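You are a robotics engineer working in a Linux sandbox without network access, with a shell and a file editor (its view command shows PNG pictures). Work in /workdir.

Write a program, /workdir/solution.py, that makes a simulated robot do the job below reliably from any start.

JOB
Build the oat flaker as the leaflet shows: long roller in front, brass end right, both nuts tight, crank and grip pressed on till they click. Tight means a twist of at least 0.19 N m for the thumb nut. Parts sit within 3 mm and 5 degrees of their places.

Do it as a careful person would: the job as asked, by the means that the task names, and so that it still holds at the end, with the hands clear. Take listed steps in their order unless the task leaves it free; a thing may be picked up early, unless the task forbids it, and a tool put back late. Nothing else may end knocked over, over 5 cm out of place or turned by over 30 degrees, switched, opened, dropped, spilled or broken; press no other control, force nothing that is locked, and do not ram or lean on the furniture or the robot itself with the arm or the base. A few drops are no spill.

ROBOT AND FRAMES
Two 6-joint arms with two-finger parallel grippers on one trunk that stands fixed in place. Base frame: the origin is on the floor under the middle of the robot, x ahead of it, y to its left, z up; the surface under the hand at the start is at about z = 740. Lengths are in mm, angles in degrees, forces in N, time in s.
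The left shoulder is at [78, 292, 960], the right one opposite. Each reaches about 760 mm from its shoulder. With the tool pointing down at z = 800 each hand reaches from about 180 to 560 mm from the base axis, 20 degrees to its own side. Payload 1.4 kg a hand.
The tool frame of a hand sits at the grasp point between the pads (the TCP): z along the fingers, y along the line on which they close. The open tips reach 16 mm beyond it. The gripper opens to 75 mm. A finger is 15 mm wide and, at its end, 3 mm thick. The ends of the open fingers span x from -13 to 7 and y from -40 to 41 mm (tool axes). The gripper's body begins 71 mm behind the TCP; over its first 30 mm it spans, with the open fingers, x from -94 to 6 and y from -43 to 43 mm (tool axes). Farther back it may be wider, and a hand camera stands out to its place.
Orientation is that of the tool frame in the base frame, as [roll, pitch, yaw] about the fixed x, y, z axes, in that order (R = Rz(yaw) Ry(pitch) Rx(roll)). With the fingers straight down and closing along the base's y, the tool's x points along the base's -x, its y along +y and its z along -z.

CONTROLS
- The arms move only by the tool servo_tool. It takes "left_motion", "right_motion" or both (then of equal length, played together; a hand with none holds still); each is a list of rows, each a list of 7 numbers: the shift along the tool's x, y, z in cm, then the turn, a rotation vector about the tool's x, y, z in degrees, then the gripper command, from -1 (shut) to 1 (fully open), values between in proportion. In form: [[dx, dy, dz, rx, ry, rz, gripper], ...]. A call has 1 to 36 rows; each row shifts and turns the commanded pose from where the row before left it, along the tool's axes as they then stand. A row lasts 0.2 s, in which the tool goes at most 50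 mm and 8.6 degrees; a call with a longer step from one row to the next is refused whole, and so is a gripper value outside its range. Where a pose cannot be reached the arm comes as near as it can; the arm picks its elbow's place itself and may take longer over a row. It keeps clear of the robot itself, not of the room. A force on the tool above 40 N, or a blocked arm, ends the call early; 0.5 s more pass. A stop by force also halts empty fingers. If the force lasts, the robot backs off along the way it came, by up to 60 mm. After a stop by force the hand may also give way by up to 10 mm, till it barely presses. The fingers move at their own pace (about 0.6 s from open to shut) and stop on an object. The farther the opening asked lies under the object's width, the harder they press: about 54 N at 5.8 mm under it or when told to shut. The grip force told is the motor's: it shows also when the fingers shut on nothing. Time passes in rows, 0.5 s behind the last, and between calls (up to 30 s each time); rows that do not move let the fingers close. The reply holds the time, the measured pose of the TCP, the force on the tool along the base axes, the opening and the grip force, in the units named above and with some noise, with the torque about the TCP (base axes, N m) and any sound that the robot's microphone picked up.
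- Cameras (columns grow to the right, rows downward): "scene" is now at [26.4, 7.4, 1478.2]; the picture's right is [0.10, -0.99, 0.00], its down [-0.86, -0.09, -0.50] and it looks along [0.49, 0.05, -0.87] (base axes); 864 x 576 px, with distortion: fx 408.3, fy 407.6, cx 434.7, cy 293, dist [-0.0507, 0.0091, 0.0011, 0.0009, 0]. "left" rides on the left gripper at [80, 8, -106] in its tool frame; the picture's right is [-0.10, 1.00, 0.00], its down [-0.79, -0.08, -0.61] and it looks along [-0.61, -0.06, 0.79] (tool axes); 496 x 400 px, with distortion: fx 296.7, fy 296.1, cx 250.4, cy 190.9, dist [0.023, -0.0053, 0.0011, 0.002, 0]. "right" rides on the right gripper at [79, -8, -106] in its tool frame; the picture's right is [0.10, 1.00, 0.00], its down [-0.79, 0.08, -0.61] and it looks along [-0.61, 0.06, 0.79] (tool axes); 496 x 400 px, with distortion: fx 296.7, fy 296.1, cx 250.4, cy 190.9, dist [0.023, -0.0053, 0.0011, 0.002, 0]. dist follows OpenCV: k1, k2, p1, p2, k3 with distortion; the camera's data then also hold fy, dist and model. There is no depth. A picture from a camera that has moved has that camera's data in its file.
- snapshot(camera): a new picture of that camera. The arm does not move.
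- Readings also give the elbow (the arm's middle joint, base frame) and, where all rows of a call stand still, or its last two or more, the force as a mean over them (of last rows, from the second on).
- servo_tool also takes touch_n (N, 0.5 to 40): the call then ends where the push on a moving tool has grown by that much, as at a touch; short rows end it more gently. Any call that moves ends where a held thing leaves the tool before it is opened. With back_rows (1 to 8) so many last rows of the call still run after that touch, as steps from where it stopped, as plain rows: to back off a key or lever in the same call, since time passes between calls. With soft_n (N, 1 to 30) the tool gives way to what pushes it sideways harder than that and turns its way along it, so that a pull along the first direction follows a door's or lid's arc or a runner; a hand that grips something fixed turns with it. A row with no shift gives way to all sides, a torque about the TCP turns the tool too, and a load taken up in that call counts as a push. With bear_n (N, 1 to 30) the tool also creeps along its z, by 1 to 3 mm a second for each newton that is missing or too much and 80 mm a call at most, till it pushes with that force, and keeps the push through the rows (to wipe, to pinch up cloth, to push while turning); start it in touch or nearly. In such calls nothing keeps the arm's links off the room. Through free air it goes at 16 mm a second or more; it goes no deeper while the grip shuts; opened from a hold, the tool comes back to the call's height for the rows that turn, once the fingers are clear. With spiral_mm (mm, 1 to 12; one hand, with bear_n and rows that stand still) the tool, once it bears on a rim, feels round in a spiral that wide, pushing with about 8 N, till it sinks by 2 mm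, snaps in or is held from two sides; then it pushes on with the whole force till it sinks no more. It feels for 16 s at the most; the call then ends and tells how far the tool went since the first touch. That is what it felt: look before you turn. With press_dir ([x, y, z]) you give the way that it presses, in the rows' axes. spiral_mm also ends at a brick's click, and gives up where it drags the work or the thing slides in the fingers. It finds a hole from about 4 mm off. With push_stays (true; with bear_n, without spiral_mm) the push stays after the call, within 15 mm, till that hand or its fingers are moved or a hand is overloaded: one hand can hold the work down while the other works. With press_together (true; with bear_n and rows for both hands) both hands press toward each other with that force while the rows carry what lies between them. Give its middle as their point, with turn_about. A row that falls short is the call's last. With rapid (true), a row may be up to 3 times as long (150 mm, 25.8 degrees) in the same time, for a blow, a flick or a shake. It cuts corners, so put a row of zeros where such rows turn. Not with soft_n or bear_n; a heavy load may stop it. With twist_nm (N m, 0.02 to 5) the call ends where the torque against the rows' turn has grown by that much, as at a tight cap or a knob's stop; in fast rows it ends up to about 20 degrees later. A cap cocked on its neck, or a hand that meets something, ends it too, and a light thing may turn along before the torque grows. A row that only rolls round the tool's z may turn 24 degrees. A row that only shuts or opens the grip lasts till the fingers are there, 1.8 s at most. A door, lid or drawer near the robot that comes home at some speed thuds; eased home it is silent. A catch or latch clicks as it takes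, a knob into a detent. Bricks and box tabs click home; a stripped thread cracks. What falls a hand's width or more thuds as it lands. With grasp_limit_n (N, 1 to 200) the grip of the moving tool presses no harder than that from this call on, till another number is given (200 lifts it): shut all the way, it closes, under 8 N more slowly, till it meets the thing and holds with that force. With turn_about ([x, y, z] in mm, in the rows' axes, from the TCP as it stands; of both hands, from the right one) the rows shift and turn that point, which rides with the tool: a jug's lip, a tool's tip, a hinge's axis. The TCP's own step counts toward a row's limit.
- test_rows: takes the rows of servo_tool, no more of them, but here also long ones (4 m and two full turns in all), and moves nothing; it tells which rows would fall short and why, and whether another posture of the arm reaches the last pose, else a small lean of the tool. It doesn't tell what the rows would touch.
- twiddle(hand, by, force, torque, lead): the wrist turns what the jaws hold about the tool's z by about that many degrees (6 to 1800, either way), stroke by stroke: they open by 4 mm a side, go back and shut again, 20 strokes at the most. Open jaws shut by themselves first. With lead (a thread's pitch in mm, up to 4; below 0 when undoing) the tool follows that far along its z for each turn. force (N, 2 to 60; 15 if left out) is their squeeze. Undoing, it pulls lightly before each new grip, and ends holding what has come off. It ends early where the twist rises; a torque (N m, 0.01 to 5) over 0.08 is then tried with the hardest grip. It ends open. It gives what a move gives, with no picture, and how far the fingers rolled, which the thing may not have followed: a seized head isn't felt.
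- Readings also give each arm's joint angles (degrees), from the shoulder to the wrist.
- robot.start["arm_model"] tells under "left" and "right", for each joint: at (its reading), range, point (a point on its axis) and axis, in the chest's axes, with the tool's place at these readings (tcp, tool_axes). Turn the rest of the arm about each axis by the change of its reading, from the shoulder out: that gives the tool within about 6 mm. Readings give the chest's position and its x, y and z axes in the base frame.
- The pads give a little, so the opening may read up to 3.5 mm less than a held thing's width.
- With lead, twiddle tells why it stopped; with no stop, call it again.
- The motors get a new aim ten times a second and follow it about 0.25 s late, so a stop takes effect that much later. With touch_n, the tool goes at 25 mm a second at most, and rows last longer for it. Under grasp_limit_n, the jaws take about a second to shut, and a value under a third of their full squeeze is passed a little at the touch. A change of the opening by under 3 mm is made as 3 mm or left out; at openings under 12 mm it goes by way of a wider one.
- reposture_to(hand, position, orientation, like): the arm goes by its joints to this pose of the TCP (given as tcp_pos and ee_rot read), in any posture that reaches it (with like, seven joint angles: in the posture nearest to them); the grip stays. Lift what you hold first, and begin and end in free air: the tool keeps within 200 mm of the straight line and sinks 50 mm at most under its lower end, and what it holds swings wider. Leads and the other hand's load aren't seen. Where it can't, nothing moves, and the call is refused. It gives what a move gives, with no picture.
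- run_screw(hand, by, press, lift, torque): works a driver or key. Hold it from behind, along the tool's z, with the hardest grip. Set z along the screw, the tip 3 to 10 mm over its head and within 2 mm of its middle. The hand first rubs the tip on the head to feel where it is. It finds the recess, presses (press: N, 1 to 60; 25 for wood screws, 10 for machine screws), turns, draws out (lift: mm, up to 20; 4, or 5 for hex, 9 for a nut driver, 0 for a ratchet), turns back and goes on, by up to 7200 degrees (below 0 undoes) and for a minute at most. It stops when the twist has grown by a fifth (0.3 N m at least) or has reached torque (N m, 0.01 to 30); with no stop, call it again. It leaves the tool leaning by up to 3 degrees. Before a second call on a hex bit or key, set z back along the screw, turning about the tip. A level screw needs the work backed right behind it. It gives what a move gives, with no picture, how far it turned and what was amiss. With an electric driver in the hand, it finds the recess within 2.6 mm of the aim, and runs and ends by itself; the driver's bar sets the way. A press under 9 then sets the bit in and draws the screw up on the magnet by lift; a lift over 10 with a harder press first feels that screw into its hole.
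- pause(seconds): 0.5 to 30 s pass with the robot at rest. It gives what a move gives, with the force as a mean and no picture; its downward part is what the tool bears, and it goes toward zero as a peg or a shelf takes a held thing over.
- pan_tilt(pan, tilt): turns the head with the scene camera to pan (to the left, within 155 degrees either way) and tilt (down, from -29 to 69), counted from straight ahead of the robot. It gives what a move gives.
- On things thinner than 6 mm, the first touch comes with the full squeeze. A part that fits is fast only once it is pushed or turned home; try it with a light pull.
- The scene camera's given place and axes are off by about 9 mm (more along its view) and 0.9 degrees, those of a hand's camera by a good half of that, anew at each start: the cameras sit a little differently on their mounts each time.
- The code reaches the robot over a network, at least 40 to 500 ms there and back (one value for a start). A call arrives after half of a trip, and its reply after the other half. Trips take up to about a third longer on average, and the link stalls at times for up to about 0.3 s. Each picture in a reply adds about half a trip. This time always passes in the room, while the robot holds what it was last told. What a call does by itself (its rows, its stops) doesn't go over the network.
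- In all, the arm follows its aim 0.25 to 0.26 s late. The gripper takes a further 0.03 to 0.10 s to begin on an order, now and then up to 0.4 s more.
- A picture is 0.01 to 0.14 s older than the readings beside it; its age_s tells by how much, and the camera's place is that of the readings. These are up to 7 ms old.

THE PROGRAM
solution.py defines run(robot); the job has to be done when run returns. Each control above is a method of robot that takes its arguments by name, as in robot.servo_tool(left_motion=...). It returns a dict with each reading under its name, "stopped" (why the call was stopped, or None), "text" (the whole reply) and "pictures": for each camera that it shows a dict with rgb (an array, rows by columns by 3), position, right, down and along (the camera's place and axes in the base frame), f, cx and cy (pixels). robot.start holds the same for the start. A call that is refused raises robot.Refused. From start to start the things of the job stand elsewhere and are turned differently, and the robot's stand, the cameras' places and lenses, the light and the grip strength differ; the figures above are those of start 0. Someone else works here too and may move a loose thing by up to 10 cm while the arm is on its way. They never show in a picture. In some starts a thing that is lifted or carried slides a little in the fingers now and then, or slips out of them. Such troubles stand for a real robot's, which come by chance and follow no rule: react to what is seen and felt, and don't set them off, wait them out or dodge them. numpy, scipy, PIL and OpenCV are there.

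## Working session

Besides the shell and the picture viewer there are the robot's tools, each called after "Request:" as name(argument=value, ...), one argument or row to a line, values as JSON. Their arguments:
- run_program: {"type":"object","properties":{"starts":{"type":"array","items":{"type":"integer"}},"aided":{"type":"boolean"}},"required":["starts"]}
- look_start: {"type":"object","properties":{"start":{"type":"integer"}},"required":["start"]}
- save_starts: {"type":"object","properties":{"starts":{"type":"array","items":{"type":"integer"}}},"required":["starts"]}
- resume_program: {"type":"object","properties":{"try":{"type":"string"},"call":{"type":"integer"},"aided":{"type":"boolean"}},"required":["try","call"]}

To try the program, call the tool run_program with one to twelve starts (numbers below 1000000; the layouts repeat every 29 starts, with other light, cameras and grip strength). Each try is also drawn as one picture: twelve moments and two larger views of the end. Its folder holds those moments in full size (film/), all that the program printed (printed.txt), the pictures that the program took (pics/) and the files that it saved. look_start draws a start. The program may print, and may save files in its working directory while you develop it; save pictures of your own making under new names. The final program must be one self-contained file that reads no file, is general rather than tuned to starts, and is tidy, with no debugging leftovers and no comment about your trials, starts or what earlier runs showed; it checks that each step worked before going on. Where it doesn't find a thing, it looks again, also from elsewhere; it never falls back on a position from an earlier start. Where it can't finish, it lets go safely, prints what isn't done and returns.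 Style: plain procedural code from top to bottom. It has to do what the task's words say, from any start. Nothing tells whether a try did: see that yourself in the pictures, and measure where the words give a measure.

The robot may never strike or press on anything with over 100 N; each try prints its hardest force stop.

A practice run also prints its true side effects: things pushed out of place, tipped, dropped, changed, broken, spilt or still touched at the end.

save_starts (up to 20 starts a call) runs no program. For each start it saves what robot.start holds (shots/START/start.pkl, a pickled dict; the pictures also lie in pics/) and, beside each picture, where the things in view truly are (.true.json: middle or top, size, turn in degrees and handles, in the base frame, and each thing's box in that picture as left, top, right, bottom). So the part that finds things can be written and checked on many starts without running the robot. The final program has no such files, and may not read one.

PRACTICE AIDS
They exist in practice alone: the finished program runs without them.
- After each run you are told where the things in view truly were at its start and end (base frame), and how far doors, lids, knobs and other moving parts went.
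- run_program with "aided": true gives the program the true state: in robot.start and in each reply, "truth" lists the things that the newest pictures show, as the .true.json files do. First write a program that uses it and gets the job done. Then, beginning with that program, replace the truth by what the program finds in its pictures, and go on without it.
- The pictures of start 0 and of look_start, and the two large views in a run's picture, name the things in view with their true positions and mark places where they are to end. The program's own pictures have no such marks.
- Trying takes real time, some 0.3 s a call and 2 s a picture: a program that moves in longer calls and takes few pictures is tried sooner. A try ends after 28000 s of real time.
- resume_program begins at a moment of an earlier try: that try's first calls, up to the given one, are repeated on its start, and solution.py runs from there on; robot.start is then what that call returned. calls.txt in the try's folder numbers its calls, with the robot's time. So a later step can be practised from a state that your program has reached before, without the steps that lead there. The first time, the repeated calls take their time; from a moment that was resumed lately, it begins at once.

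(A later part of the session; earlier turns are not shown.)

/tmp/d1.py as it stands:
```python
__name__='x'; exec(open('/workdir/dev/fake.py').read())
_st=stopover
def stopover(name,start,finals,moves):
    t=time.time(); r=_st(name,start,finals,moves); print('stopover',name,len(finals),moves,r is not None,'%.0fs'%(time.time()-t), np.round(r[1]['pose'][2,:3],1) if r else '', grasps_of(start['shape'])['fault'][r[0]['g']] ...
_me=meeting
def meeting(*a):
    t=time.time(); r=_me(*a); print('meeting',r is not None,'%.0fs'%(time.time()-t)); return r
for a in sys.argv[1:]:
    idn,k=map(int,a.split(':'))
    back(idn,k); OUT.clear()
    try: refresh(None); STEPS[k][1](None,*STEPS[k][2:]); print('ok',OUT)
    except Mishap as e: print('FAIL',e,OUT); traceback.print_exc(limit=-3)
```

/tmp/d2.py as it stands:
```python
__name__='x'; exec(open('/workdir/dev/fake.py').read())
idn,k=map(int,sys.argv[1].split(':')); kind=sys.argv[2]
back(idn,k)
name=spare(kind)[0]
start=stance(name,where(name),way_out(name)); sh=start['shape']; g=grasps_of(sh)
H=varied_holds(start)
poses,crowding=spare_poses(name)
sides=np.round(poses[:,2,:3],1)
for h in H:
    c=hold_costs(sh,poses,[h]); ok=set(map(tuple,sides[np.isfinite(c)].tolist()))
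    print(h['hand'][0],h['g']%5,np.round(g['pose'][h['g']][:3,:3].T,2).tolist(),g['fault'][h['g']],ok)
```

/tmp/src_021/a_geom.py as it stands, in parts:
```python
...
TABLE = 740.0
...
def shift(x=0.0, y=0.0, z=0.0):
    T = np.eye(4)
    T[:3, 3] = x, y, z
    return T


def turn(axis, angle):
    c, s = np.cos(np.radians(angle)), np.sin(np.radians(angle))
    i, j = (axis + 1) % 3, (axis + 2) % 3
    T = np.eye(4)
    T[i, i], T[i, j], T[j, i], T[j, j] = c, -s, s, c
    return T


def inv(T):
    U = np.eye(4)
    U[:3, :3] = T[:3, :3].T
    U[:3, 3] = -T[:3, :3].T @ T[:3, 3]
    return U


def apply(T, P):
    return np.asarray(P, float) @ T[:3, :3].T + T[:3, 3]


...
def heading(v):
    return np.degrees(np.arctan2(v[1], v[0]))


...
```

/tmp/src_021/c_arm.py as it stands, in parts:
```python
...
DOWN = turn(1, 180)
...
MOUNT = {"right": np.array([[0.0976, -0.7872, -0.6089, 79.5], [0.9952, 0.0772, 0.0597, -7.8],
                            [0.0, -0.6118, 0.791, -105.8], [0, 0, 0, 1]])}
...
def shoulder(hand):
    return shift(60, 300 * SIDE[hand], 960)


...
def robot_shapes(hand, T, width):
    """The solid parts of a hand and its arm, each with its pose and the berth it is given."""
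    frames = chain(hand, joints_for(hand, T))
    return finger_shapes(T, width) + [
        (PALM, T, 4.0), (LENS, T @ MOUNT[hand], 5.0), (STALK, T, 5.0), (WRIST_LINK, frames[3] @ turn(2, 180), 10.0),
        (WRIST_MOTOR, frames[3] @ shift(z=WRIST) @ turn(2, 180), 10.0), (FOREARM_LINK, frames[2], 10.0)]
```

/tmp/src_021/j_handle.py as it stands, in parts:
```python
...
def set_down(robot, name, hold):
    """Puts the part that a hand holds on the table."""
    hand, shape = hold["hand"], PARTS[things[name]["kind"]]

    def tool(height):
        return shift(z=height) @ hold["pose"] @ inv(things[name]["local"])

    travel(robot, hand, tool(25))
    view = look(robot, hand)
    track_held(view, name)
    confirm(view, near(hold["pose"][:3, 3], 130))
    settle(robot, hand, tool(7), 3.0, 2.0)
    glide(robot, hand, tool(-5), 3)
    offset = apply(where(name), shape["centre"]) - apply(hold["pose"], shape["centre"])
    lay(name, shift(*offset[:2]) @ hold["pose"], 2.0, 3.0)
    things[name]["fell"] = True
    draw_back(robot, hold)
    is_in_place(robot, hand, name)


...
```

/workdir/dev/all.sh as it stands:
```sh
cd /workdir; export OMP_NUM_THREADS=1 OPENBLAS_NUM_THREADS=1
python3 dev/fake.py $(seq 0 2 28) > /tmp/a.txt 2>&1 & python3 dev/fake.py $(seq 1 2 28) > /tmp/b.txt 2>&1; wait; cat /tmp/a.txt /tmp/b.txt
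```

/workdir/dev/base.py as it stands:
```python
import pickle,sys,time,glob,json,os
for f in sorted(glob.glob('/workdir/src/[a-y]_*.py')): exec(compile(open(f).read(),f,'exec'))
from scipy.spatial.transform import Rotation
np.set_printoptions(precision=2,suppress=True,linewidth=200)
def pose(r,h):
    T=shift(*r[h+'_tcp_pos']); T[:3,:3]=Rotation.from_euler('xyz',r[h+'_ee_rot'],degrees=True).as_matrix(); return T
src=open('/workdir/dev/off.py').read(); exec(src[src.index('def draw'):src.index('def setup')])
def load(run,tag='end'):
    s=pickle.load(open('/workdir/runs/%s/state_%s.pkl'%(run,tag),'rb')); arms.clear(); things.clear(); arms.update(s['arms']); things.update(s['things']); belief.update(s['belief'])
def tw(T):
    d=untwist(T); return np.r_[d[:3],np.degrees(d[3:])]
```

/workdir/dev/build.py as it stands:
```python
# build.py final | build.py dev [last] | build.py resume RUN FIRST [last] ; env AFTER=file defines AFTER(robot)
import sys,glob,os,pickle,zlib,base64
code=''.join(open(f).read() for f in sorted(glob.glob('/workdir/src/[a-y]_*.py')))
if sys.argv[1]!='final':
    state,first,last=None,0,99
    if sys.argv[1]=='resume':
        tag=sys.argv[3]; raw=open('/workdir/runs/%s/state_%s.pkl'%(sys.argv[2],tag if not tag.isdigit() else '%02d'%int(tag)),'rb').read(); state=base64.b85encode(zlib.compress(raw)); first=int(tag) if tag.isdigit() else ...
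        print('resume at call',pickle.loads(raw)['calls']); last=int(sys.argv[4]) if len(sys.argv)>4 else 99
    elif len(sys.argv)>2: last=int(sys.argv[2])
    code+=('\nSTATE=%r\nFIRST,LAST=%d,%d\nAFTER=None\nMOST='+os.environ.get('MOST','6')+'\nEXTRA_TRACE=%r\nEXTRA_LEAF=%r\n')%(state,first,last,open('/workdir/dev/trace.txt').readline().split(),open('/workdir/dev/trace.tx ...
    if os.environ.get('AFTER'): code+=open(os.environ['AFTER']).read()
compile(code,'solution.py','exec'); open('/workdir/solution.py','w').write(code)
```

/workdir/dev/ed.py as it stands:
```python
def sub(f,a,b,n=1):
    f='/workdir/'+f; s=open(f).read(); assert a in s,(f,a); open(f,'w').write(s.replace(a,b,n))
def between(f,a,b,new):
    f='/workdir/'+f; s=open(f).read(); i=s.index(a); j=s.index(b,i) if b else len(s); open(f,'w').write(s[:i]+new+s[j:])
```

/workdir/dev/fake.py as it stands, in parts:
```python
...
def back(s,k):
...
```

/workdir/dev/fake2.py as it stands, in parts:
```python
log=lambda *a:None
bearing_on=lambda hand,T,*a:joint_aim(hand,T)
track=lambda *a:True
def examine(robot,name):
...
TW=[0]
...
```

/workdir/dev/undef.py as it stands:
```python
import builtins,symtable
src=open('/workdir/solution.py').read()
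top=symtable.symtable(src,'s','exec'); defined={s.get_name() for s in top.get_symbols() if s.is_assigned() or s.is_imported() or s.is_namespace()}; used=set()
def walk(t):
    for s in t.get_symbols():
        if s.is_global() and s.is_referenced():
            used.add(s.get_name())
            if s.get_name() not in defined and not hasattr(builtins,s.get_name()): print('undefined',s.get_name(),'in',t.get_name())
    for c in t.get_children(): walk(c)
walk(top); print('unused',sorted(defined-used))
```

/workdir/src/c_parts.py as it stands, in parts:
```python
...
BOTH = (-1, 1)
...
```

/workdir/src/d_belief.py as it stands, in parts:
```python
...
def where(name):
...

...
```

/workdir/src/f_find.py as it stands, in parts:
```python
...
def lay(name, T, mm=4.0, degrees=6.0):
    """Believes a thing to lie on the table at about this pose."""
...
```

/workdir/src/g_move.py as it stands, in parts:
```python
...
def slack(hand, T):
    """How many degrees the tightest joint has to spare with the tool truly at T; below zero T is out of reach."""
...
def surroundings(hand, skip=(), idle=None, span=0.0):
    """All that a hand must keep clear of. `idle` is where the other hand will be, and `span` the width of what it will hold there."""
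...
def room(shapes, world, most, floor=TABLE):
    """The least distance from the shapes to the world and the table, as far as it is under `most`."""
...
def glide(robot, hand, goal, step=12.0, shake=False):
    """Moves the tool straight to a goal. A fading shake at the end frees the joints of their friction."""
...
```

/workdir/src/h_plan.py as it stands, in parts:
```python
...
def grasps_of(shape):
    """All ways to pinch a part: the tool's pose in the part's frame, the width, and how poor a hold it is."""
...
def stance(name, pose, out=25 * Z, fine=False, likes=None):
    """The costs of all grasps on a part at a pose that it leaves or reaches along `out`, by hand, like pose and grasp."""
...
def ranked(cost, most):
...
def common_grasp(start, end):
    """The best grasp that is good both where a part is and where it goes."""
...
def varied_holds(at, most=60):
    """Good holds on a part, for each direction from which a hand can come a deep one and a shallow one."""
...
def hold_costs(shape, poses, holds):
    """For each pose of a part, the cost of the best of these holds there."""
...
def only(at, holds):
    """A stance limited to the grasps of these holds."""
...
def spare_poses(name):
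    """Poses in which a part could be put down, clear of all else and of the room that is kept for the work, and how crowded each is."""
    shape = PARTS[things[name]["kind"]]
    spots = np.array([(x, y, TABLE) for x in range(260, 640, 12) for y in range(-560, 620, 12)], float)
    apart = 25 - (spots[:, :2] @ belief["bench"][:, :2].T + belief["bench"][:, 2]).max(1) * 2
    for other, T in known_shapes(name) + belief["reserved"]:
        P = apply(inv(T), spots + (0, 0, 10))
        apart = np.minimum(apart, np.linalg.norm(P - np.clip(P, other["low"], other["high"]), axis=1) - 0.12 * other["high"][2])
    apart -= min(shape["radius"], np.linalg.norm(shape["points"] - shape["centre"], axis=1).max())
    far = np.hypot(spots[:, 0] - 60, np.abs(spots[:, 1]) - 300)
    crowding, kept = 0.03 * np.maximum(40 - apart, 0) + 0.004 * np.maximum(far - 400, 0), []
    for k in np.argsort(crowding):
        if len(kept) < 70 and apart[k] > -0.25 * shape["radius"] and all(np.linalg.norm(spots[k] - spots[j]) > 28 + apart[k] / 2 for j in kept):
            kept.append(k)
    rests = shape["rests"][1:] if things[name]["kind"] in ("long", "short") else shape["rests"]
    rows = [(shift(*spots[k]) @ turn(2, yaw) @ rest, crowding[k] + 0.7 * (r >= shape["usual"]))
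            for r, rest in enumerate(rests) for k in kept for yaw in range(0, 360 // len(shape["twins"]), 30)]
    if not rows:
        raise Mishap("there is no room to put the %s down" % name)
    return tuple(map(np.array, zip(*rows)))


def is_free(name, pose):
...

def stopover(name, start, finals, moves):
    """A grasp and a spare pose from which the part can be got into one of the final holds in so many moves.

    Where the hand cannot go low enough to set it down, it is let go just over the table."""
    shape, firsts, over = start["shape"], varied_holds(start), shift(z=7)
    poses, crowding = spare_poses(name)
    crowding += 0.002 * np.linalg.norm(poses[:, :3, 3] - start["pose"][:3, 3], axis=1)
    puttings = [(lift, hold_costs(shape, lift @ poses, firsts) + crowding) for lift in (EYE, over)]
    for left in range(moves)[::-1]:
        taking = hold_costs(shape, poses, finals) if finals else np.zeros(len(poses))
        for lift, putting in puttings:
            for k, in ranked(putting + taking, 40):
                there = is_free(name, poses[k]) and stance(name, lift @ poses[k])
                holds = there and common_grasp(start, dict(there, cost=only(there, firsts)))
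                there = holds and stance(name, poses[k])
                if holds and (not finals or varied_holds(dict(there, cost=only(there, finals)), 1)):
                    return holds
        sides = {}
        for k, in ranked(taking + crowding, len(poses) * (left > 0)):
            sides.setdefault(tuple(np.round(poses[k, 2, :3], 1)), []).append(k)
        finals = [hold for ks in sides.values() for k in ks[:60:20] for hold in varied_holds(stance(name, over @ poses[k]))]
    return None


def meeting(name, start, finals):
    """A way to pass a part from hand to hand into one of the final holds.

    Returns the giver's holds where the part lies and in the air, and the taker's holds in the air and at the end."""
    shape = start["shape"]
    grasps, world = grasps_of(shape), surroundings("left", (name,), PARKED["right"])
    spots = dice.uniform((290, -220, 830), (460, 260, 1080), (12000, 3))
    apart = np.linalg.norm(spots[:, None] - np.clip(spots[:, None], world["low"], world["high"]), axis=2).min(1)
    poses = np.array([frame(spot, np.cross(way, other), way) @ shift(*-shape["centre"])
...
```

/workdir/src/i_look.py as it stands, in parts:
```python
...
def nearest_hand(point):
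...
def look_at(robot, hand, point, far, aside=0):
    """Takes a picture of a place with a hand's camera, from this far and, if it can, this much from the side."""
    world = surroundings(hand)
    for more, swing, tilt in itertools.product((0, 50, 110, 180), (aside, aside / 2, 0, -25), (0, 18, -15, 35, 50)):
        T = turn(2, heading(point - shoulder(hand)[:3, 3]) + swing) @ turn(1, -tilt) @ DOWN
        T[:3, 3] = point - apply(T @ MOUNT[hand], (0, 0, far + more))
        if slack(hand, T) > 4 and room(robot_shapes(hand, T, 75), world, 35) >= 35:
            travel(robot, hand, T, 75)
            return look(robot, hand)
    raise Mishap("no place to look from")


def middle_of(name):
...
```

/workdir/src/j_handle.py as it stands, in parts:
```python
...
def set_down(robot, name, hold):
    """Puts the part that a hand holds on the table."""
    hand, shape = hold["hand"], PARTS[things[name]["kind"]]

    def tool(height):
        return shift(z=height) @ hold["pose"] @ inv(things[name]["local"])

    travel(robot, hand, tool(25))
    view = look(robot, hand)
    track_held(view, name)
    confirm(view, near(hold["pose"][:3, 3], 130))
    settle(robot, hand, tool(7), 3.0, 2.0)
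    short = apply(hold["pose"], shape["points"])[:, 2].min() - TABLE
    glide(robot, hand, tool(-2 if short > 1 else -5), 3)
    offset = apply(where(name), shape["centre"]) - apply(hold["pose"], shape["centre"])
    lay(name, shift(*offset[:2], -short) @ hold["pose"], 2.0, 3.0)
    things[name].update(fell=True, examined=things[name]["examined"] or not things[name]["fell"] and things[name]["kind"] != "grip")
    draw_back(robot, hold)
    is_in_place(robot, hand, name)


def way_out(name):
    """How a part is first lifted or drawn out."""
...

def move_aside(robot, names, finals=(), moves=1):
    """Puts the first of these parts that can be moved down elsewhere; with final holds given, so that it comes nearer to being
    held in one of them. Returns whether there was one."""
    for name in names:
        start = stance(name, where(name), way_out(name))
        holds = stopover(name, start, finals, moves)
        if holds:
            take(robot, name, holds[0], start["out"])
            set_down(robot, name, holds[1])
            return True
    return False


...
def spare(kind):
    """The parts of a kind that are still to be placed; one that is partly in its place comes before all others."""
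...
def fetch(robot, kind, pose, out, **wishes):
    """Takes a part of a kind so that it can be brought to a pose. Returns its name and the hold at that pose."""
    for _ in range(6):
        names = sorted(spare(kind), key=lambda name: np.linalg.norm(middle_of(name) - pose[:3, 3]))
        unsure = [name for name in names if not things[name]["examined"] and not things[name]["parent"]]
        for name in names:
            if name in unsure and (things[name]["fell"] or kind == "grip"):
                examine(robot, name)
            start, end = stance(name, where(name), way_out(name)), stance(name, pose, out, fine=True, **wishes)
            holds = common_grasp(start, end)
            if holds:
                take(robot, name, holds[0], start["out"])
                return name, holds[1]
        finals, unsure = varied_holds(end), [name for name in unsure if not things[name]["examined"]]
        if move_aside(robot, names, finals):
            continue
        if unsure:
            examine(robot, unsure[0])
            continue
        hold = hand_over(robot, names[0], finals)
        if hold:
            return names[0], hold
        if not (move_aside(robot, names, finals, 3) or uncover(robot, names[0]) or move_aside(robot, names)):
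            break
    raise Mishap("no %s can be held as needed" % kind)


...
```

```bash
cd /workdir && export OMP_NUM_THREADS=1 OPENBLAS_NUM_THREADS=1 && cat > /tmp/e.py <<'E'
exec(open('/workdir/dev/ed.py').read())
between('src/h_plan.py','def stopover(','def meeting(','''def leaning(shape, poses, axis, angle):
    """Poses of a part that is tipped about one of its own axes, so little that it falls back when let go. Others lie in the table."""
    tipped = [poses @ shift(*shape["centre"]) @ turn(axis, share * angle) @ shift(*-shape["centre"]) for share in (1, 1.3)]
    low, lower = ((T[:, 2, :3] @ shape["points"].T).min(1) + T[:, 2, 3] for T in tipped)
    tipped[0][:, 2, 3] += np.where(lower < low - 0.05, TABLE + 1 - low, -500)
    return tipped[0]


def stopover(name, start, finals, turn_over):
    """A grasp and a spare pose for a part: one from which it can be taken into a final hold, or one on another side.

    Where the hand cannot tilt far enough to set it down flat, it is let go leaning."""
    shape, firsts = start["shape"], varied_holds(start, 90)
    poses, cost = spare_poses(name)
    cost += 0.002 * np.linalg.norm(poses[:, :3, 3] - start["pose"][:3, 3], axis=1)
    if finals:
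        cost += hold_costs(shape, poses, finals)
    if turn_over:
        cost[((shape["alike"][:, :3, :3] @ start["pose"][2, :3]) @ poses[:, 2, :3].T).max(0) > 0.9] = np.inf
    poses, cost = poses[np.isfinite(cost)], cost[np.isfinite(cost)]
    for puts in [poses] + [leaning(shape, poses, axis, 20 * side) for axis in range(3) for side in BOTH if finals or turn_over]:
        for k, in ranked(hold_costs(shape, puts, firsts) + cost, 40):
            there = is_free(name, poses[k]) and stance(name, puts[k])
            holds = there and common_grasp(start, dict(there, cost=only(there, firsts)))
            there = holds and stance(name, poses[k])
            if holds and (not finals or varied_holds(dict(there, cost=only(there, finals)), 1)):
                return holds[0], dict(holds[1], lands=poses[k] @ holds[1]["like"])
    return None


''')
sub('src/j_handle.py','''    short = apply(hold["pose"], shape["points"])[:, 2].min() - TABLE
    glide(robot, hand, tool(-2 if short > 1 else -5), 3)
    offset = apply(where(name), shape["centre"]) - apply(hold["pose"], shape["centre"])
    lay(name, shift(*offset[:2], -short) @ hold["pose"], 2.0, 3.0)
''','''    glide(robot, hand, tool(-5), 3)
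    offset = apply(where(name), shape["centre"]) - apply(hold["pose"], shape["centre"])
    lay(name, shift(*offset[:2]) @ hold.get("lands", hold["pose"]), 2.0, 3.0)
''')
sub('src/j_handle.py','''def move_aside(robot, names, finals=(), moves=1):
    """Puts the first of these parts that can be moved down elsewhere; with final holds given, so that it comes nearer to being
    held in one of them. Returns whether there was one."""''','''def move_aside(robot, names, finals=(), turn_over=False):
    """Puts the first of these parts that can be moved down elsewhere. Returns whether there was one."""''')
sub('src/j_handle.py','stopover(name, start, finals, moves)','stopover(name, start, finals, turn_over)')
sub('src/j_handle.py','move_aside(robot, names, finals, 3)','move_aside(robot, names, turn_over=True)')
sub('src/h_plan.py','crowding[k] + 0.7 * (r >= shape["usual"])','crowding[k] + 0.7 * max(r + 1 - shape["usual"], 0)')
E
python3 /tmp/e.py; timeout 550 python3 /tmp/d1.py 104:6 105:6 110:6 111:6 2>&1 | grep -v "^ \|Trace"; python3 /tmp/d2.py 102:14 crank | head
```

```text
x.Mishap: no bearing can be held as needed
stopover bearing 2 44 False True 1s [0.3 0.9 0. ] 2.0
ok ['E', '~bear2', 'r59']
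stopover bearing 3 48 False False 1s  
meeting False 1s
stopover bearing 3 0 True False 0s  
stopover grip 0 False True 2s [0. 0. 1.] 0.0
stopover bearing 3 48 False False 1s  
meeting False 1s
stopover bearing 3 0 True False 0s  
stopover bearing 3 0 False False 0s  
FAIL no bearing can be held as needed ['E', '~grip0']
stopover bearing 2 44 False True 1s [-0.   0.9 -0.3] 0.0
ok ['E', '~bear0', 'l60']
stopover bearing 4 44 False True 1s [ 0.  -0.9 -0.3] 0.0
ok ['E', '~bear0', 'l75']
```

```bash
cd /workdir && export OMP_NUM_THREADS=1 OPENBLAS_NUM_THREADS=1 && cat > /tmp/d3.py <<'E'
__name__='x'; exec(open('/workdir/dev/fake.py').read())
for a in sys.argv[2:]:
    idn,k=map(int,a.split(':')); kind=sys.argv[1]
    back(idn,k)
    name=spare(kind)[0]
    start=stance(name,where(name),way_out(name)); sh=start['shape']; g=grasps_of(sh)
    print(a,np.round(where(name)[:3],1).tolist(),'rel base',np.round(apply(inv(where('base')),middle_of(name))),'finite',np.isfinite(start['cost']).sum(),len(varied_holds(start)))
E
python3 /tmp/d3.py crank 101:14 102:14 103:14; python3 /tmp/d3.py bearing 105:6 106:6 107:6 108:6 109:6 112:6 113:6 114:6 115:6;  python3 /tmp/d3.py keeper 100:10
```

```text
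101:14 [[0.0, -1.0, -0.0, 648.3], [0.0, 0.0, -1.0, -163.5], [1.0, 0.0, 0.0, 740.0]] rel base [183. 245.  14.] finite 0 0
102:14 [[0.0, 0.6, 0.8, 560.3], [0.0, -0.8, 0.6, 187.6], [1.0, 0.0, 0.0, 740.0]] rel base [-100.  131.   14.] finite 14 0
103:14 [[0.0, -0.3, 1.0, 574.0], [0.0, -1.0, -0.3, 73.6], [1.0, 0.0, 0.0, 740.0]] rel base [ 17. 140.  14.] finite 7 0
105:6 [[0.0, 0.9, 0.3, 399.7], [0.0, 0.3, -0.9, 52.0], [-1.0, 0.0, 0.0, 771.4]] rel base [12. -0. 31.] finite 540 0
106:6 [[0.0, 0.2, 1.0, 422.7], [0.0, 1.0, -0.2, -111.6], [-1.0, 0.0, 0.0, 752.6]] rel base [165.  32.  13.] finite 104 36
107:6 [[0.0, -0.1, 1.0, 416.3], [0.0, 1.0, 0.1, 322.9], [-1.0, 0.0, 0.0, 752.6]] rel base [-265.   26.   13.] finite 124 58
108:6 [[0.0, 0.9, -0.5, 416.4], [0.0, -0.5, -0.9, 99.4], [-1.0, 0.0, 0.0, 771.4]] rel base [ 3.  4. 31.] finite 604 0
109:6 [[0.0, 0.9, 0.3, 399.6], [0.0, 0.3, -0.9, -111.7], [-1.0, 0.0, 0.0, 752.6]] rel base [176.  -1.  13.] finite 172 30
112:6 [[-0.2, 1.0, 0.0, 574.9], [1.0, 0.2, 0.0, 275.5], [0.0, 0.0, -1.0, 770.0]] rel base [-175.  170.   15.] finite 238 60
113:6 [[1.0, 0.2, 0.0, 481.2], [0.2, -1.0, 0.0, 551.3], [0.0, 0.0, -1.0, 770.0]] rel base [-491.   76.   15.] finite 314 60
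114:6 [[-0.4, 0.9, 0.0, 463.9], [0.9, 0.4, 0.0, 27.9], [0.0, 0.0, -1.0, 788.8]] rel base [72. 59. 34.] finite 670 12
115:6 [[-0.2, -1.0, 0.0, 557.7], [-1.0, 0.2, 0.0, 61.7], [0.0, 0.0, -1.0, 770.0]] rel base [-82. 153.  15.] finite 132 26
100:10 [[0.0, 1.0, 0.0, 805.6], [-1.0, 0.0, 0.0, 410.3], [0.0, 0.0, 1.0, 740.0]] rel base [-350.  401.   12.] finite 0 0
```

```bash
cd /workdir && mkdir -p /tmp/fkmc && mv /tmp/fk/1??_*.pkl /tmp/fkmc/; time bash dev/all.sh | sort -n | cut -c1-260
```

```text
   FAIL 15 grip: no place to look from
0 24s/7 ~bear0 ~bear0 ~nut 0 S5/5(65@48,65@48) l29 l29 l15 r29 l0 l15 l21 l59 l15 ~keep4 l15 r30 l14 Nl234 l15 Nl222 ~box0 ~grip0 l30 Pl11/0.05 Pr17/0.12 
1 29s/8 ~bear0 ~bear0 ~grip0 ~nut 0 S7/7(65@48,65@48) l29 l29 l15 l29 l15 l30 l21 l59 l45 l45 r29 l14 Nl234 r29 Nl210 ~box0 ~lid0 r29 Pl11/0.04 Pr17/0.09 E ~grip0 r44 Pl11/0.04 Pr28/0.31 r30 r29 r0
2 23s/8 ~grip0 ~nut 0 ~nut 0 S7/7(65@48,65@48) l29 l29 l30 r30 l15 l29 l21 l60 l30 l30 r30 r30 Nl222 l29 Nr228 ~box0 ~grip0 r15 Pl11/0.03 Pr15/0.02 E r29 Pl11/0.03 Pr28/0.38 r60 r30 ~box0 r0
3 28s/12 ~bear0 ~bear0 ~grip0 ~nut 0 ~nut 0 S15/15(85@62,65@48) l29 l29 l29 r15 l30 l30 l21 l59 l15 l30 r30 r29 Nl228 l29 Nr222 ~box0 r15 Pl11/0.04 Pr17/0.08 E r45 Pl11/0.04 Pr28/0.34 r30 r29 ~box0 r0
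4 25s/7 ~grip0 ~nut 0 ~nut 0 S6/6(65@48,65@48) l29 l29 l29 l29 l29 ~bear4 r29 l21 l60 ~keep4 l30 ~keep4 l30 r30 l15 Nl228 l30 Nr222 ~box0 ~grip0 r15 Pl11/0.04 Pr17/0.08 E r29 Pl11/0.04 Pr28/0.34 r30 r30 ~box0 r0
5 31s/15 ~bear0 ~bear0 ~grip0 ~nut 0 ~nut 0 S10/18(65@48,105@50) S9/9(65@48,85@62) l29 l29 r29 l29 l15 l15 l21 l60 l15 ~keep4 l30 r30 r29 Nl228 l14 Nr222 ~box0 r0 Pl11/0.04 Pr17/0.08 E r29 Pl11/0.04 Pr28/0.33 r30 r29 ~box0 r29
6 29s/9 ~bear0 ~bear0 ~grip0 ~nut 0 S6/6(65@48,65@48) l29 l29 l15 l30 l15 l44 l21 l60 l15 l15 r30 l29 Nl228 l15 Nl222 ~box0 r0 Pl11/0.05 Pr17/0.11 E ~grip0 r45 Pl11/0.05 Pr25/0.34 r45 r30 ~box0 r29
7 30s/13 ~bear0 ~bear0 ~grip0 ~nut 0 S10/19(65@48,105@50) S10/10(85@62,85@62) l29 l29 l0 l29 l29 r30 l21 l60 l45 ~keep4 l30 r30 r29 Nl234 l29 Nl210 ~box0 r15 Pl11/0.04 Pr17/0.09 E r44 Pl11/0.04 Pr28/0.31 ~hopp4 l30 r29 ~box0 r29
8 32s/13 ~bear0 ~grip0 ~nut 0 ~nut 0 S14/21(65@48,85@62) S8/8(65@48,85@62) l29 l29 l15 l15 l0 l15 l21 l59 l15 ~keep4 l30 r30 l15 Nl234 r14 Nl210 ~lid0 ~grip0 r15 Pl11/0.04 Pr17/0.09 E r29 Pl11/0.04 Pr28/0.31 r29 r29 r0
9 32s/9 ~bear0 ~deck0 ~grip0 ~nut 0 ~nut 0 S6/6(65@48,65@48) l29 l29 l15 r15 r30 l29 l21 l60 l45 ~keep4 l30 r30 l15 Nl222 l29 Nr222 ~box0 r15 Pl11/0.03 Pr17/0.08 E ~grip0 r44 Pl11/0.03 Pr28/0.35 r44 r30 ~box0 r0
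10 26s/10 ~bear0 ~box0 ~grip0 ~nut 0 ~nut 0 S9/9(65@48,65@48) l29 l29 l15 l29 l15 l29 l21 l46 ~keep4 l15 ~keep4 l30 r30 l15 Nl234 l14 Nl210 ~lid0 r30 Pl11/0.04 Pr17/0.09 E l45 Pl11/0.04 Pr33/0.38 r29 l30 l60
11 25s/9 S3/3(65@48,65@48) l29 l29 l14 l29 l14 l14 l21 l60 l15 l30 r29 l15 Nl234 l29 Nl222 ~box0 ~cran0 r15 Pl11/0.04 Pr17/0.10 E ~grip0 l45 Pl11/0.04 Pr28/0.31 r30 r29 ~box0 l0
12 33s/12 ~bear0 ~bear0 ~bear0 ~grip0 ~nut 0 ~nut 0 S7/7(65@48,65@48) l29 l29 l15 l14 r29 l30 l21 l60 l30 ~keep4 l30 r29 l29 Nl228 r29 Nl222 ~box0 ~grip0 ~cran0 r15 Pl11/0.04 Pr17/0.10 E r44 Pl11/0.04 Pr28/0.31 ~hopp4 l30 r30 r0
13 26s/11 ~bear0 ~bear0 ~nut 0 S14/22(65@48,105@50) S9/9(65@48,85@62) l29 l29 l29 r30 l15 l29 l21 l60 l30 l45 r29 r29 Nl234 r29 Nl222 ~box0 ~grip0 r15 Pl11/0.04 Pr17/0.10 E r33 Pl11/0.04 Pr28/0.31 r44 r29 r0
14 26s/9 ~bear0 ~bear0 ~cran0 ~grip0 S6/6(65@48,65@48) l29 l29 l0 r29 l15 l30 l21 l60 l15 ~keep4 l30 r29 l15 Nl228 l14 Nl222 ~box0 ~grip0 l30 Pl11/0.04 Pr17/0.10 E r44 Pl11/0.04 Pr28/0.31 r44 r30 r0
15 25s/8 ~bear0 ~grip0 ~nut 0 ~nut 0 S7/7(105@50,65@48) l29 l29 l15 r29 l15 l44 l21 l60 l30 l45 ~deck4 l15 l14 Nl234 r29 Nl222 ~box0 r15 Pl11/0.05 Pr17/0.12 E r45 Pl11/0.05 Pr25/0.27 r29 r45 l14
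16 27s/9 ~bear0 ~bear0 ~bear0 ~grip0 S8/8(65@48,65@48) l29 l29 l14 r30 l15 l30 l21 l60 ~keep0 l30 ~keep4 l30 r29 l15 Nl234 r29 Nl210 ~box0 r15 Pl11/0.04 Pr17/0.09 E r45 Pl11/0.04 Pr28/0.31 r45 r30 ~box0 r29
17 25s/12 ~bear0 ~grip0 ~nut 0 ~nut 0 S4/17(65@48) S8/14(105@25,85@62) S7/7(85@62,65@48) l29 l29 l29 l30 l15 l15 l21 l60 l45 ~keep4 l30 r30 r29 Nl228 l29 Nr210 ~box0 r0 Pl11/0.04 Pr17/0.09 E r33 Pl11/0.04 Pr28/0.32 r59 r29 r0
18 31s/11 ~bear0 ~bear0 ~bear0 ~grip0 ~nut 0 ~nut 0 S8/8(65@48,65@48) l29 l29 l15 l30 l15 r29 l21 l60 l15 ~keep4 l30 E ~box0 ~lid0 r45 l14 Nl234 r29 Nl222 ~cran0 r15 Pl11/0.05 Pr17/0.12 E r45 Pl11/0.05 Pr25/0.27 r59 r45 l14
19 26s/6 ~bear4 ~nut 0 ~nut 0 S5/5(65@48,65@48) l29 l29 l15 l14 l15 r29 l21 l59 l45 l45 r29 l14 Nl234 r29 Nl222 ~box0 ~cran0 r15 Pl11/0.05 Pr17/0.12 E ~grip0 l45 Pl11/0.05 Pr25/0.27 r30 r44 l0
20 28s/10 ~bear0 ~box0 ~grip0 ~nut 0 ~nut 0 S6/6(65@48,65@48) l29 l29 l15 r29 l0 l29 l21 l60 l30 ~keep4 l30 r30 r29 Nl234 l14 Nl210 ~box0 ~lid0 r15 Pl11/0.04 Pr17/0.09 E r21 Pl11/0.04 Pr28/0.31 r29 r29 ~box0 r29
21 21s/7 ~bear0 ~grip0 ~nut 0 S7/7(65@48,65@48) l29 l29 l15 r29 l29 l0 l21 l45 l30 l30 r30 l14 Nl234 l14 Nl210 ~box0 r15 Pl11/0.04 Pr17/0.09 E l45 Pl11/0.04 Pr28/0.31 r30 r30 l14
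22 23s/5 ~bear0 ~grip0 ~nut 0 S8/8(65@48,65@48) l29 l29 l14 r29 r30 l15 l21 l60 l30 l30 r29 r29 Nl228 l15 Nl222 ~box0 ~cran0 r15 Pl11/0.05 Pr17/0.12 E r33 Pl11/0.05 Pr28/0.31 r59 r30 ~box0 r29
23 21s/8 ~bear0 ~bear0 ~grip0 ~nut 0 S8/8(65@48,65@48) l29 l29 l29 l30 l30 l15 l21 l60 l15 l30 r29 r29 Nl234 r29 Nl210 ~box0 ~cran0 r15 Pl11/0.04 Pr17/0.09 E r45 Pl11/0.04 Pr28/0.31 r60 r30 r29
24 27s/6 ~bear0 ~grip0 ~nut 0 S4/4(65@48,65@48) l29 l29 l14 r14 l15 l0 l21 l60 l15 l30 r29 l14 Nl228 l30 Nl222 ~box0 r14 Pl11/0.05 Pr17/0.12 E r29 Pl11/0.05 Pr28/0.31 r30 r30 r29
25 26s/7 ~bear0 ~nut 0 ~nut 0 S7/7(65@48,105@50) l29 l29 l14 r29 l15 l0 l21 l60 l15 l30 r30 l14 Nl228 l15 Nl222 ~box0 ~grip0 l30 Pl11/0.05 Pr17/0.12 E r52 Pl11/0.05 Pr28/0.31 r30 r29 ~box0 r29
26 25s/8 ~bear0 ~grip0 ~nut 0 ~nut 0 S6/6(65@48,65@48) l29 l29 l29 r15 l29 r15 l21 l60 l45 l30 r30 l15 Nl228 r14 Nr222 ~box0 r15 Pl11/0.04 Pr17/0.08 E ~grip0 l45 Pl11/0.04 Pr28/0.33 r30 r30 r29
27 24s/6 ~bear0 ~deck0 ~grip0 S6/6(65@48,65@48) l29 l29 l15 l29 l15 ~bear4 l15 l21 l60 l15 l30 l30 l15 Nl234 r15 Nl210 ~box0 ~lid0 r79 Pl11/0.04 Pr17/0.09 E r45 Pl11/0.04 Pr28/0.31 r30 r29 l14
28 23s/6 ~grip0 ~nut 0 ~nut 0 S7/7(65@48,65@48) l29 l29 l15 l44 l15 l30 l21 l60 l30 ~keep4 l30 r29 l14 Nl234 l14 Nl222 ~box0 ~lid0 r15 Pl11/0.04 Pr17/0.10 E l45 Pl11/0.04 Pr28/0.31 r44 r30 ~box0 r29
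real	6m44.684s
user	12m21.967s
sys	0m1.327s
```

```bash
cd /workdir && export OMP_NUM_THREADS=1 OPENBLAS_NUM_THREADS=1 && cat > /tmp/d4.py <<'E'
__name__='x'; exec(open('/workdir/dev/fake.py').read())
back(0,99)
point=middle_of('grip'); print(point, where('base')[:3,3]); hand=nearest_hand(point)
world=surroundings(hand)
for more, swing, tilt in itertools.product((0, 50, 110, 180), (0, -25,25), (0, 18, -15, 35, 50)):
    T = turn(2, heading(point - shoulder(hand)[:3, 3]) + swing) @ turn(1, -tilt) @ DOWN
    T[:3, 3] = point - apply(T @ MOUNT[hand], (0, 0, 190 + more))
    print(more,swing,tilt,round(slack(hand,T)),round(room(robot_shapes(hand, T, 75), world, 35)),end=' | ')
E
python3 /tmp/d4.py
```

```text
[ 272.  -308.   763.5] [405. 100. 740.]
0 0 0 20 3 | 0 0 18 0 -29 | 0 0 -15 35 23 | 0 0 35 -18 -11 | 0 0 50 -100 -3 | 0 -25 0 19 13 | 0 -25 18 2 -13 | 0 -25 -15 35 23 | 0 -25 35 -12 -10 | 0 -25 50 -20 -22 | 0 25 0 20 23 | 0 25 18 3 -13 | 0 25 -15 35 23 | 0 25 35 -11 -6 | 0 25 50 -19 -19 | 50 0 0 18 -26 | 50 0 18 -2 -55 | 50 0 -15 25 27 | 50 0 35 -18 -27 | 50 0 50 -85 -53 | 50 -25 0 18 -1 | 50 -25 18 1 -10 | 50 -25 -15 26 23 | 50 -25 35 -12 -8 | 50 -25 50 -12 -22 | 50 25 0 19 22 | 50 25 18 2 -7 | 50 25 -15 26 35 | 50 25 35 -9 -34 | 50 25 50 -10 -60 | 110 0 0 20 -28 | 110 0 18 1 -22 | 110 0 -15 12 20 | 110 0 35 -17 -53 | 110 0 50 -60 -81 | 110 -25 0 20 -6 | 110 -25 18 4 -5 | 110 -25 -15 13 23 | 110 -25 35 -4 -35 | 110 -25 50 -32 -65 | 110 25 0 22 17 | 110 25 18 6 -22 | 110 25 -15 13 35 | 110 25 35 -1 -53 | 110 25 50 -26 -75 | 180 0 0 2 4 | 180 0 18 -6 -31 | 180 0 -15 -4 35 | 180 0 35 -58 -46 | 180 0 50 -63 -81 | 180 -25 0 3 -13 | 180 -25 18 4 -41 | 180 -25 -15 -3 35 | 180 -25 35 -33 -46 | 180 -25 50 -48 -81 | 180 25 0 6 2 | 180 25 18 11 -14 | 180 25 -15 -2 35 | 180 25 35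 -24 -46 | 180 25 50 -42 -53 | 
```

```bash
cd /workdir && export OMP_NUM_THREADS=1 OPENBLAS_NUM_THREADS=1 && cat > /tmp/e.py <<'E'
exec(open('/workdir/dev/ed.py').read())
sub('src/h_plan.py','0.004 * np.maximum(far - 400, 0), []','0.004 * np.maximum(far - 400, 0) + 0.02 * np.maximum(290 - far, 0), []')
sub('src/i_look.py','''    for more, swing, tilt in itertools.product((0, 50, 110, 180), (aside, aside / 2, 0, -25), (0, 18, -15, 35, 50)):''','''    for berth, more, swing, tilt in itertools.product((35, 20), (0, 50, 110, 180), (aside, aside / 2, 0, -25, 25), (0, 18, -15, 35, 50)):''')
sub('src/i_look.py','world, 35) >= 35:','world, berth) >= berth:')
E
python3 /tmp/e.py; (F=14 python3 dev/fake.py 0 | cut -c1-200; timeout 400 python3 dev/mc.py 5 3 15:grip) & timeout 450 python3 dev/mc.py 6 3 13:nut:12; wait
```

```text
0 11s/7 ~box0 ~grip0 l30 Pl11/0.05 Pr17/0.12 E r45 Pl11/0.05 Pr25/0.27 r30 r45 l0
13:nut:12 rest 1 o/1 bFAIL[100:13 no nut ca] h/1
15:grip rest 0 o/2 b~/11 h/2
13:nut:12 rest 2 o~/7 b~/7 h~/7
15:grip rest 1 o/2 bFAIL[101:15 no grip c] hFAIL[102:15 no grip c]
15:grip rest 2 o~/8 b~/12 h~/7
```

```bash
cd /workdir && export OMP_NUM_THREADS=1 OPENBLAS_NUM_THREADS=1 && python3 /tmp/d3.py grip 101:15 102:15; python3 /tmp/d3.py nut 100:13; mv /tmp/fk/1??_*.pkl /tmp/; python3 dev/undef.py; MOST=5 python3 dev/build.py dev
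```

```text
101:15 [[0.4, -0.9, 0.0, 406.6], [0.9, 0.4, 0.0, 26.8], [0.0, 0.0, 1.0, 769.4]] rel base [ 1. 10. 29.] finite 1738 0
102:15 [[0.9, 0.5, 0.0, 532.7], [-0.5, 0.9, 0.0, -26.8], [0.0, 0.0, 1.0, 750.6]] rel base [ 98. 148.  11.] finite 92 0
100:13 [[0.0, 0.7, -0.7, 364.6], [0.0, -0.7, -0.7, 97.4], [-1.0, 0.0, 0.0, 771.0]] rel base [  8. -46.  31.] finite 2828 0
unused ['_begin', 'finger_shape', 'mount_bearing', 'os', 'screw_nut']
```

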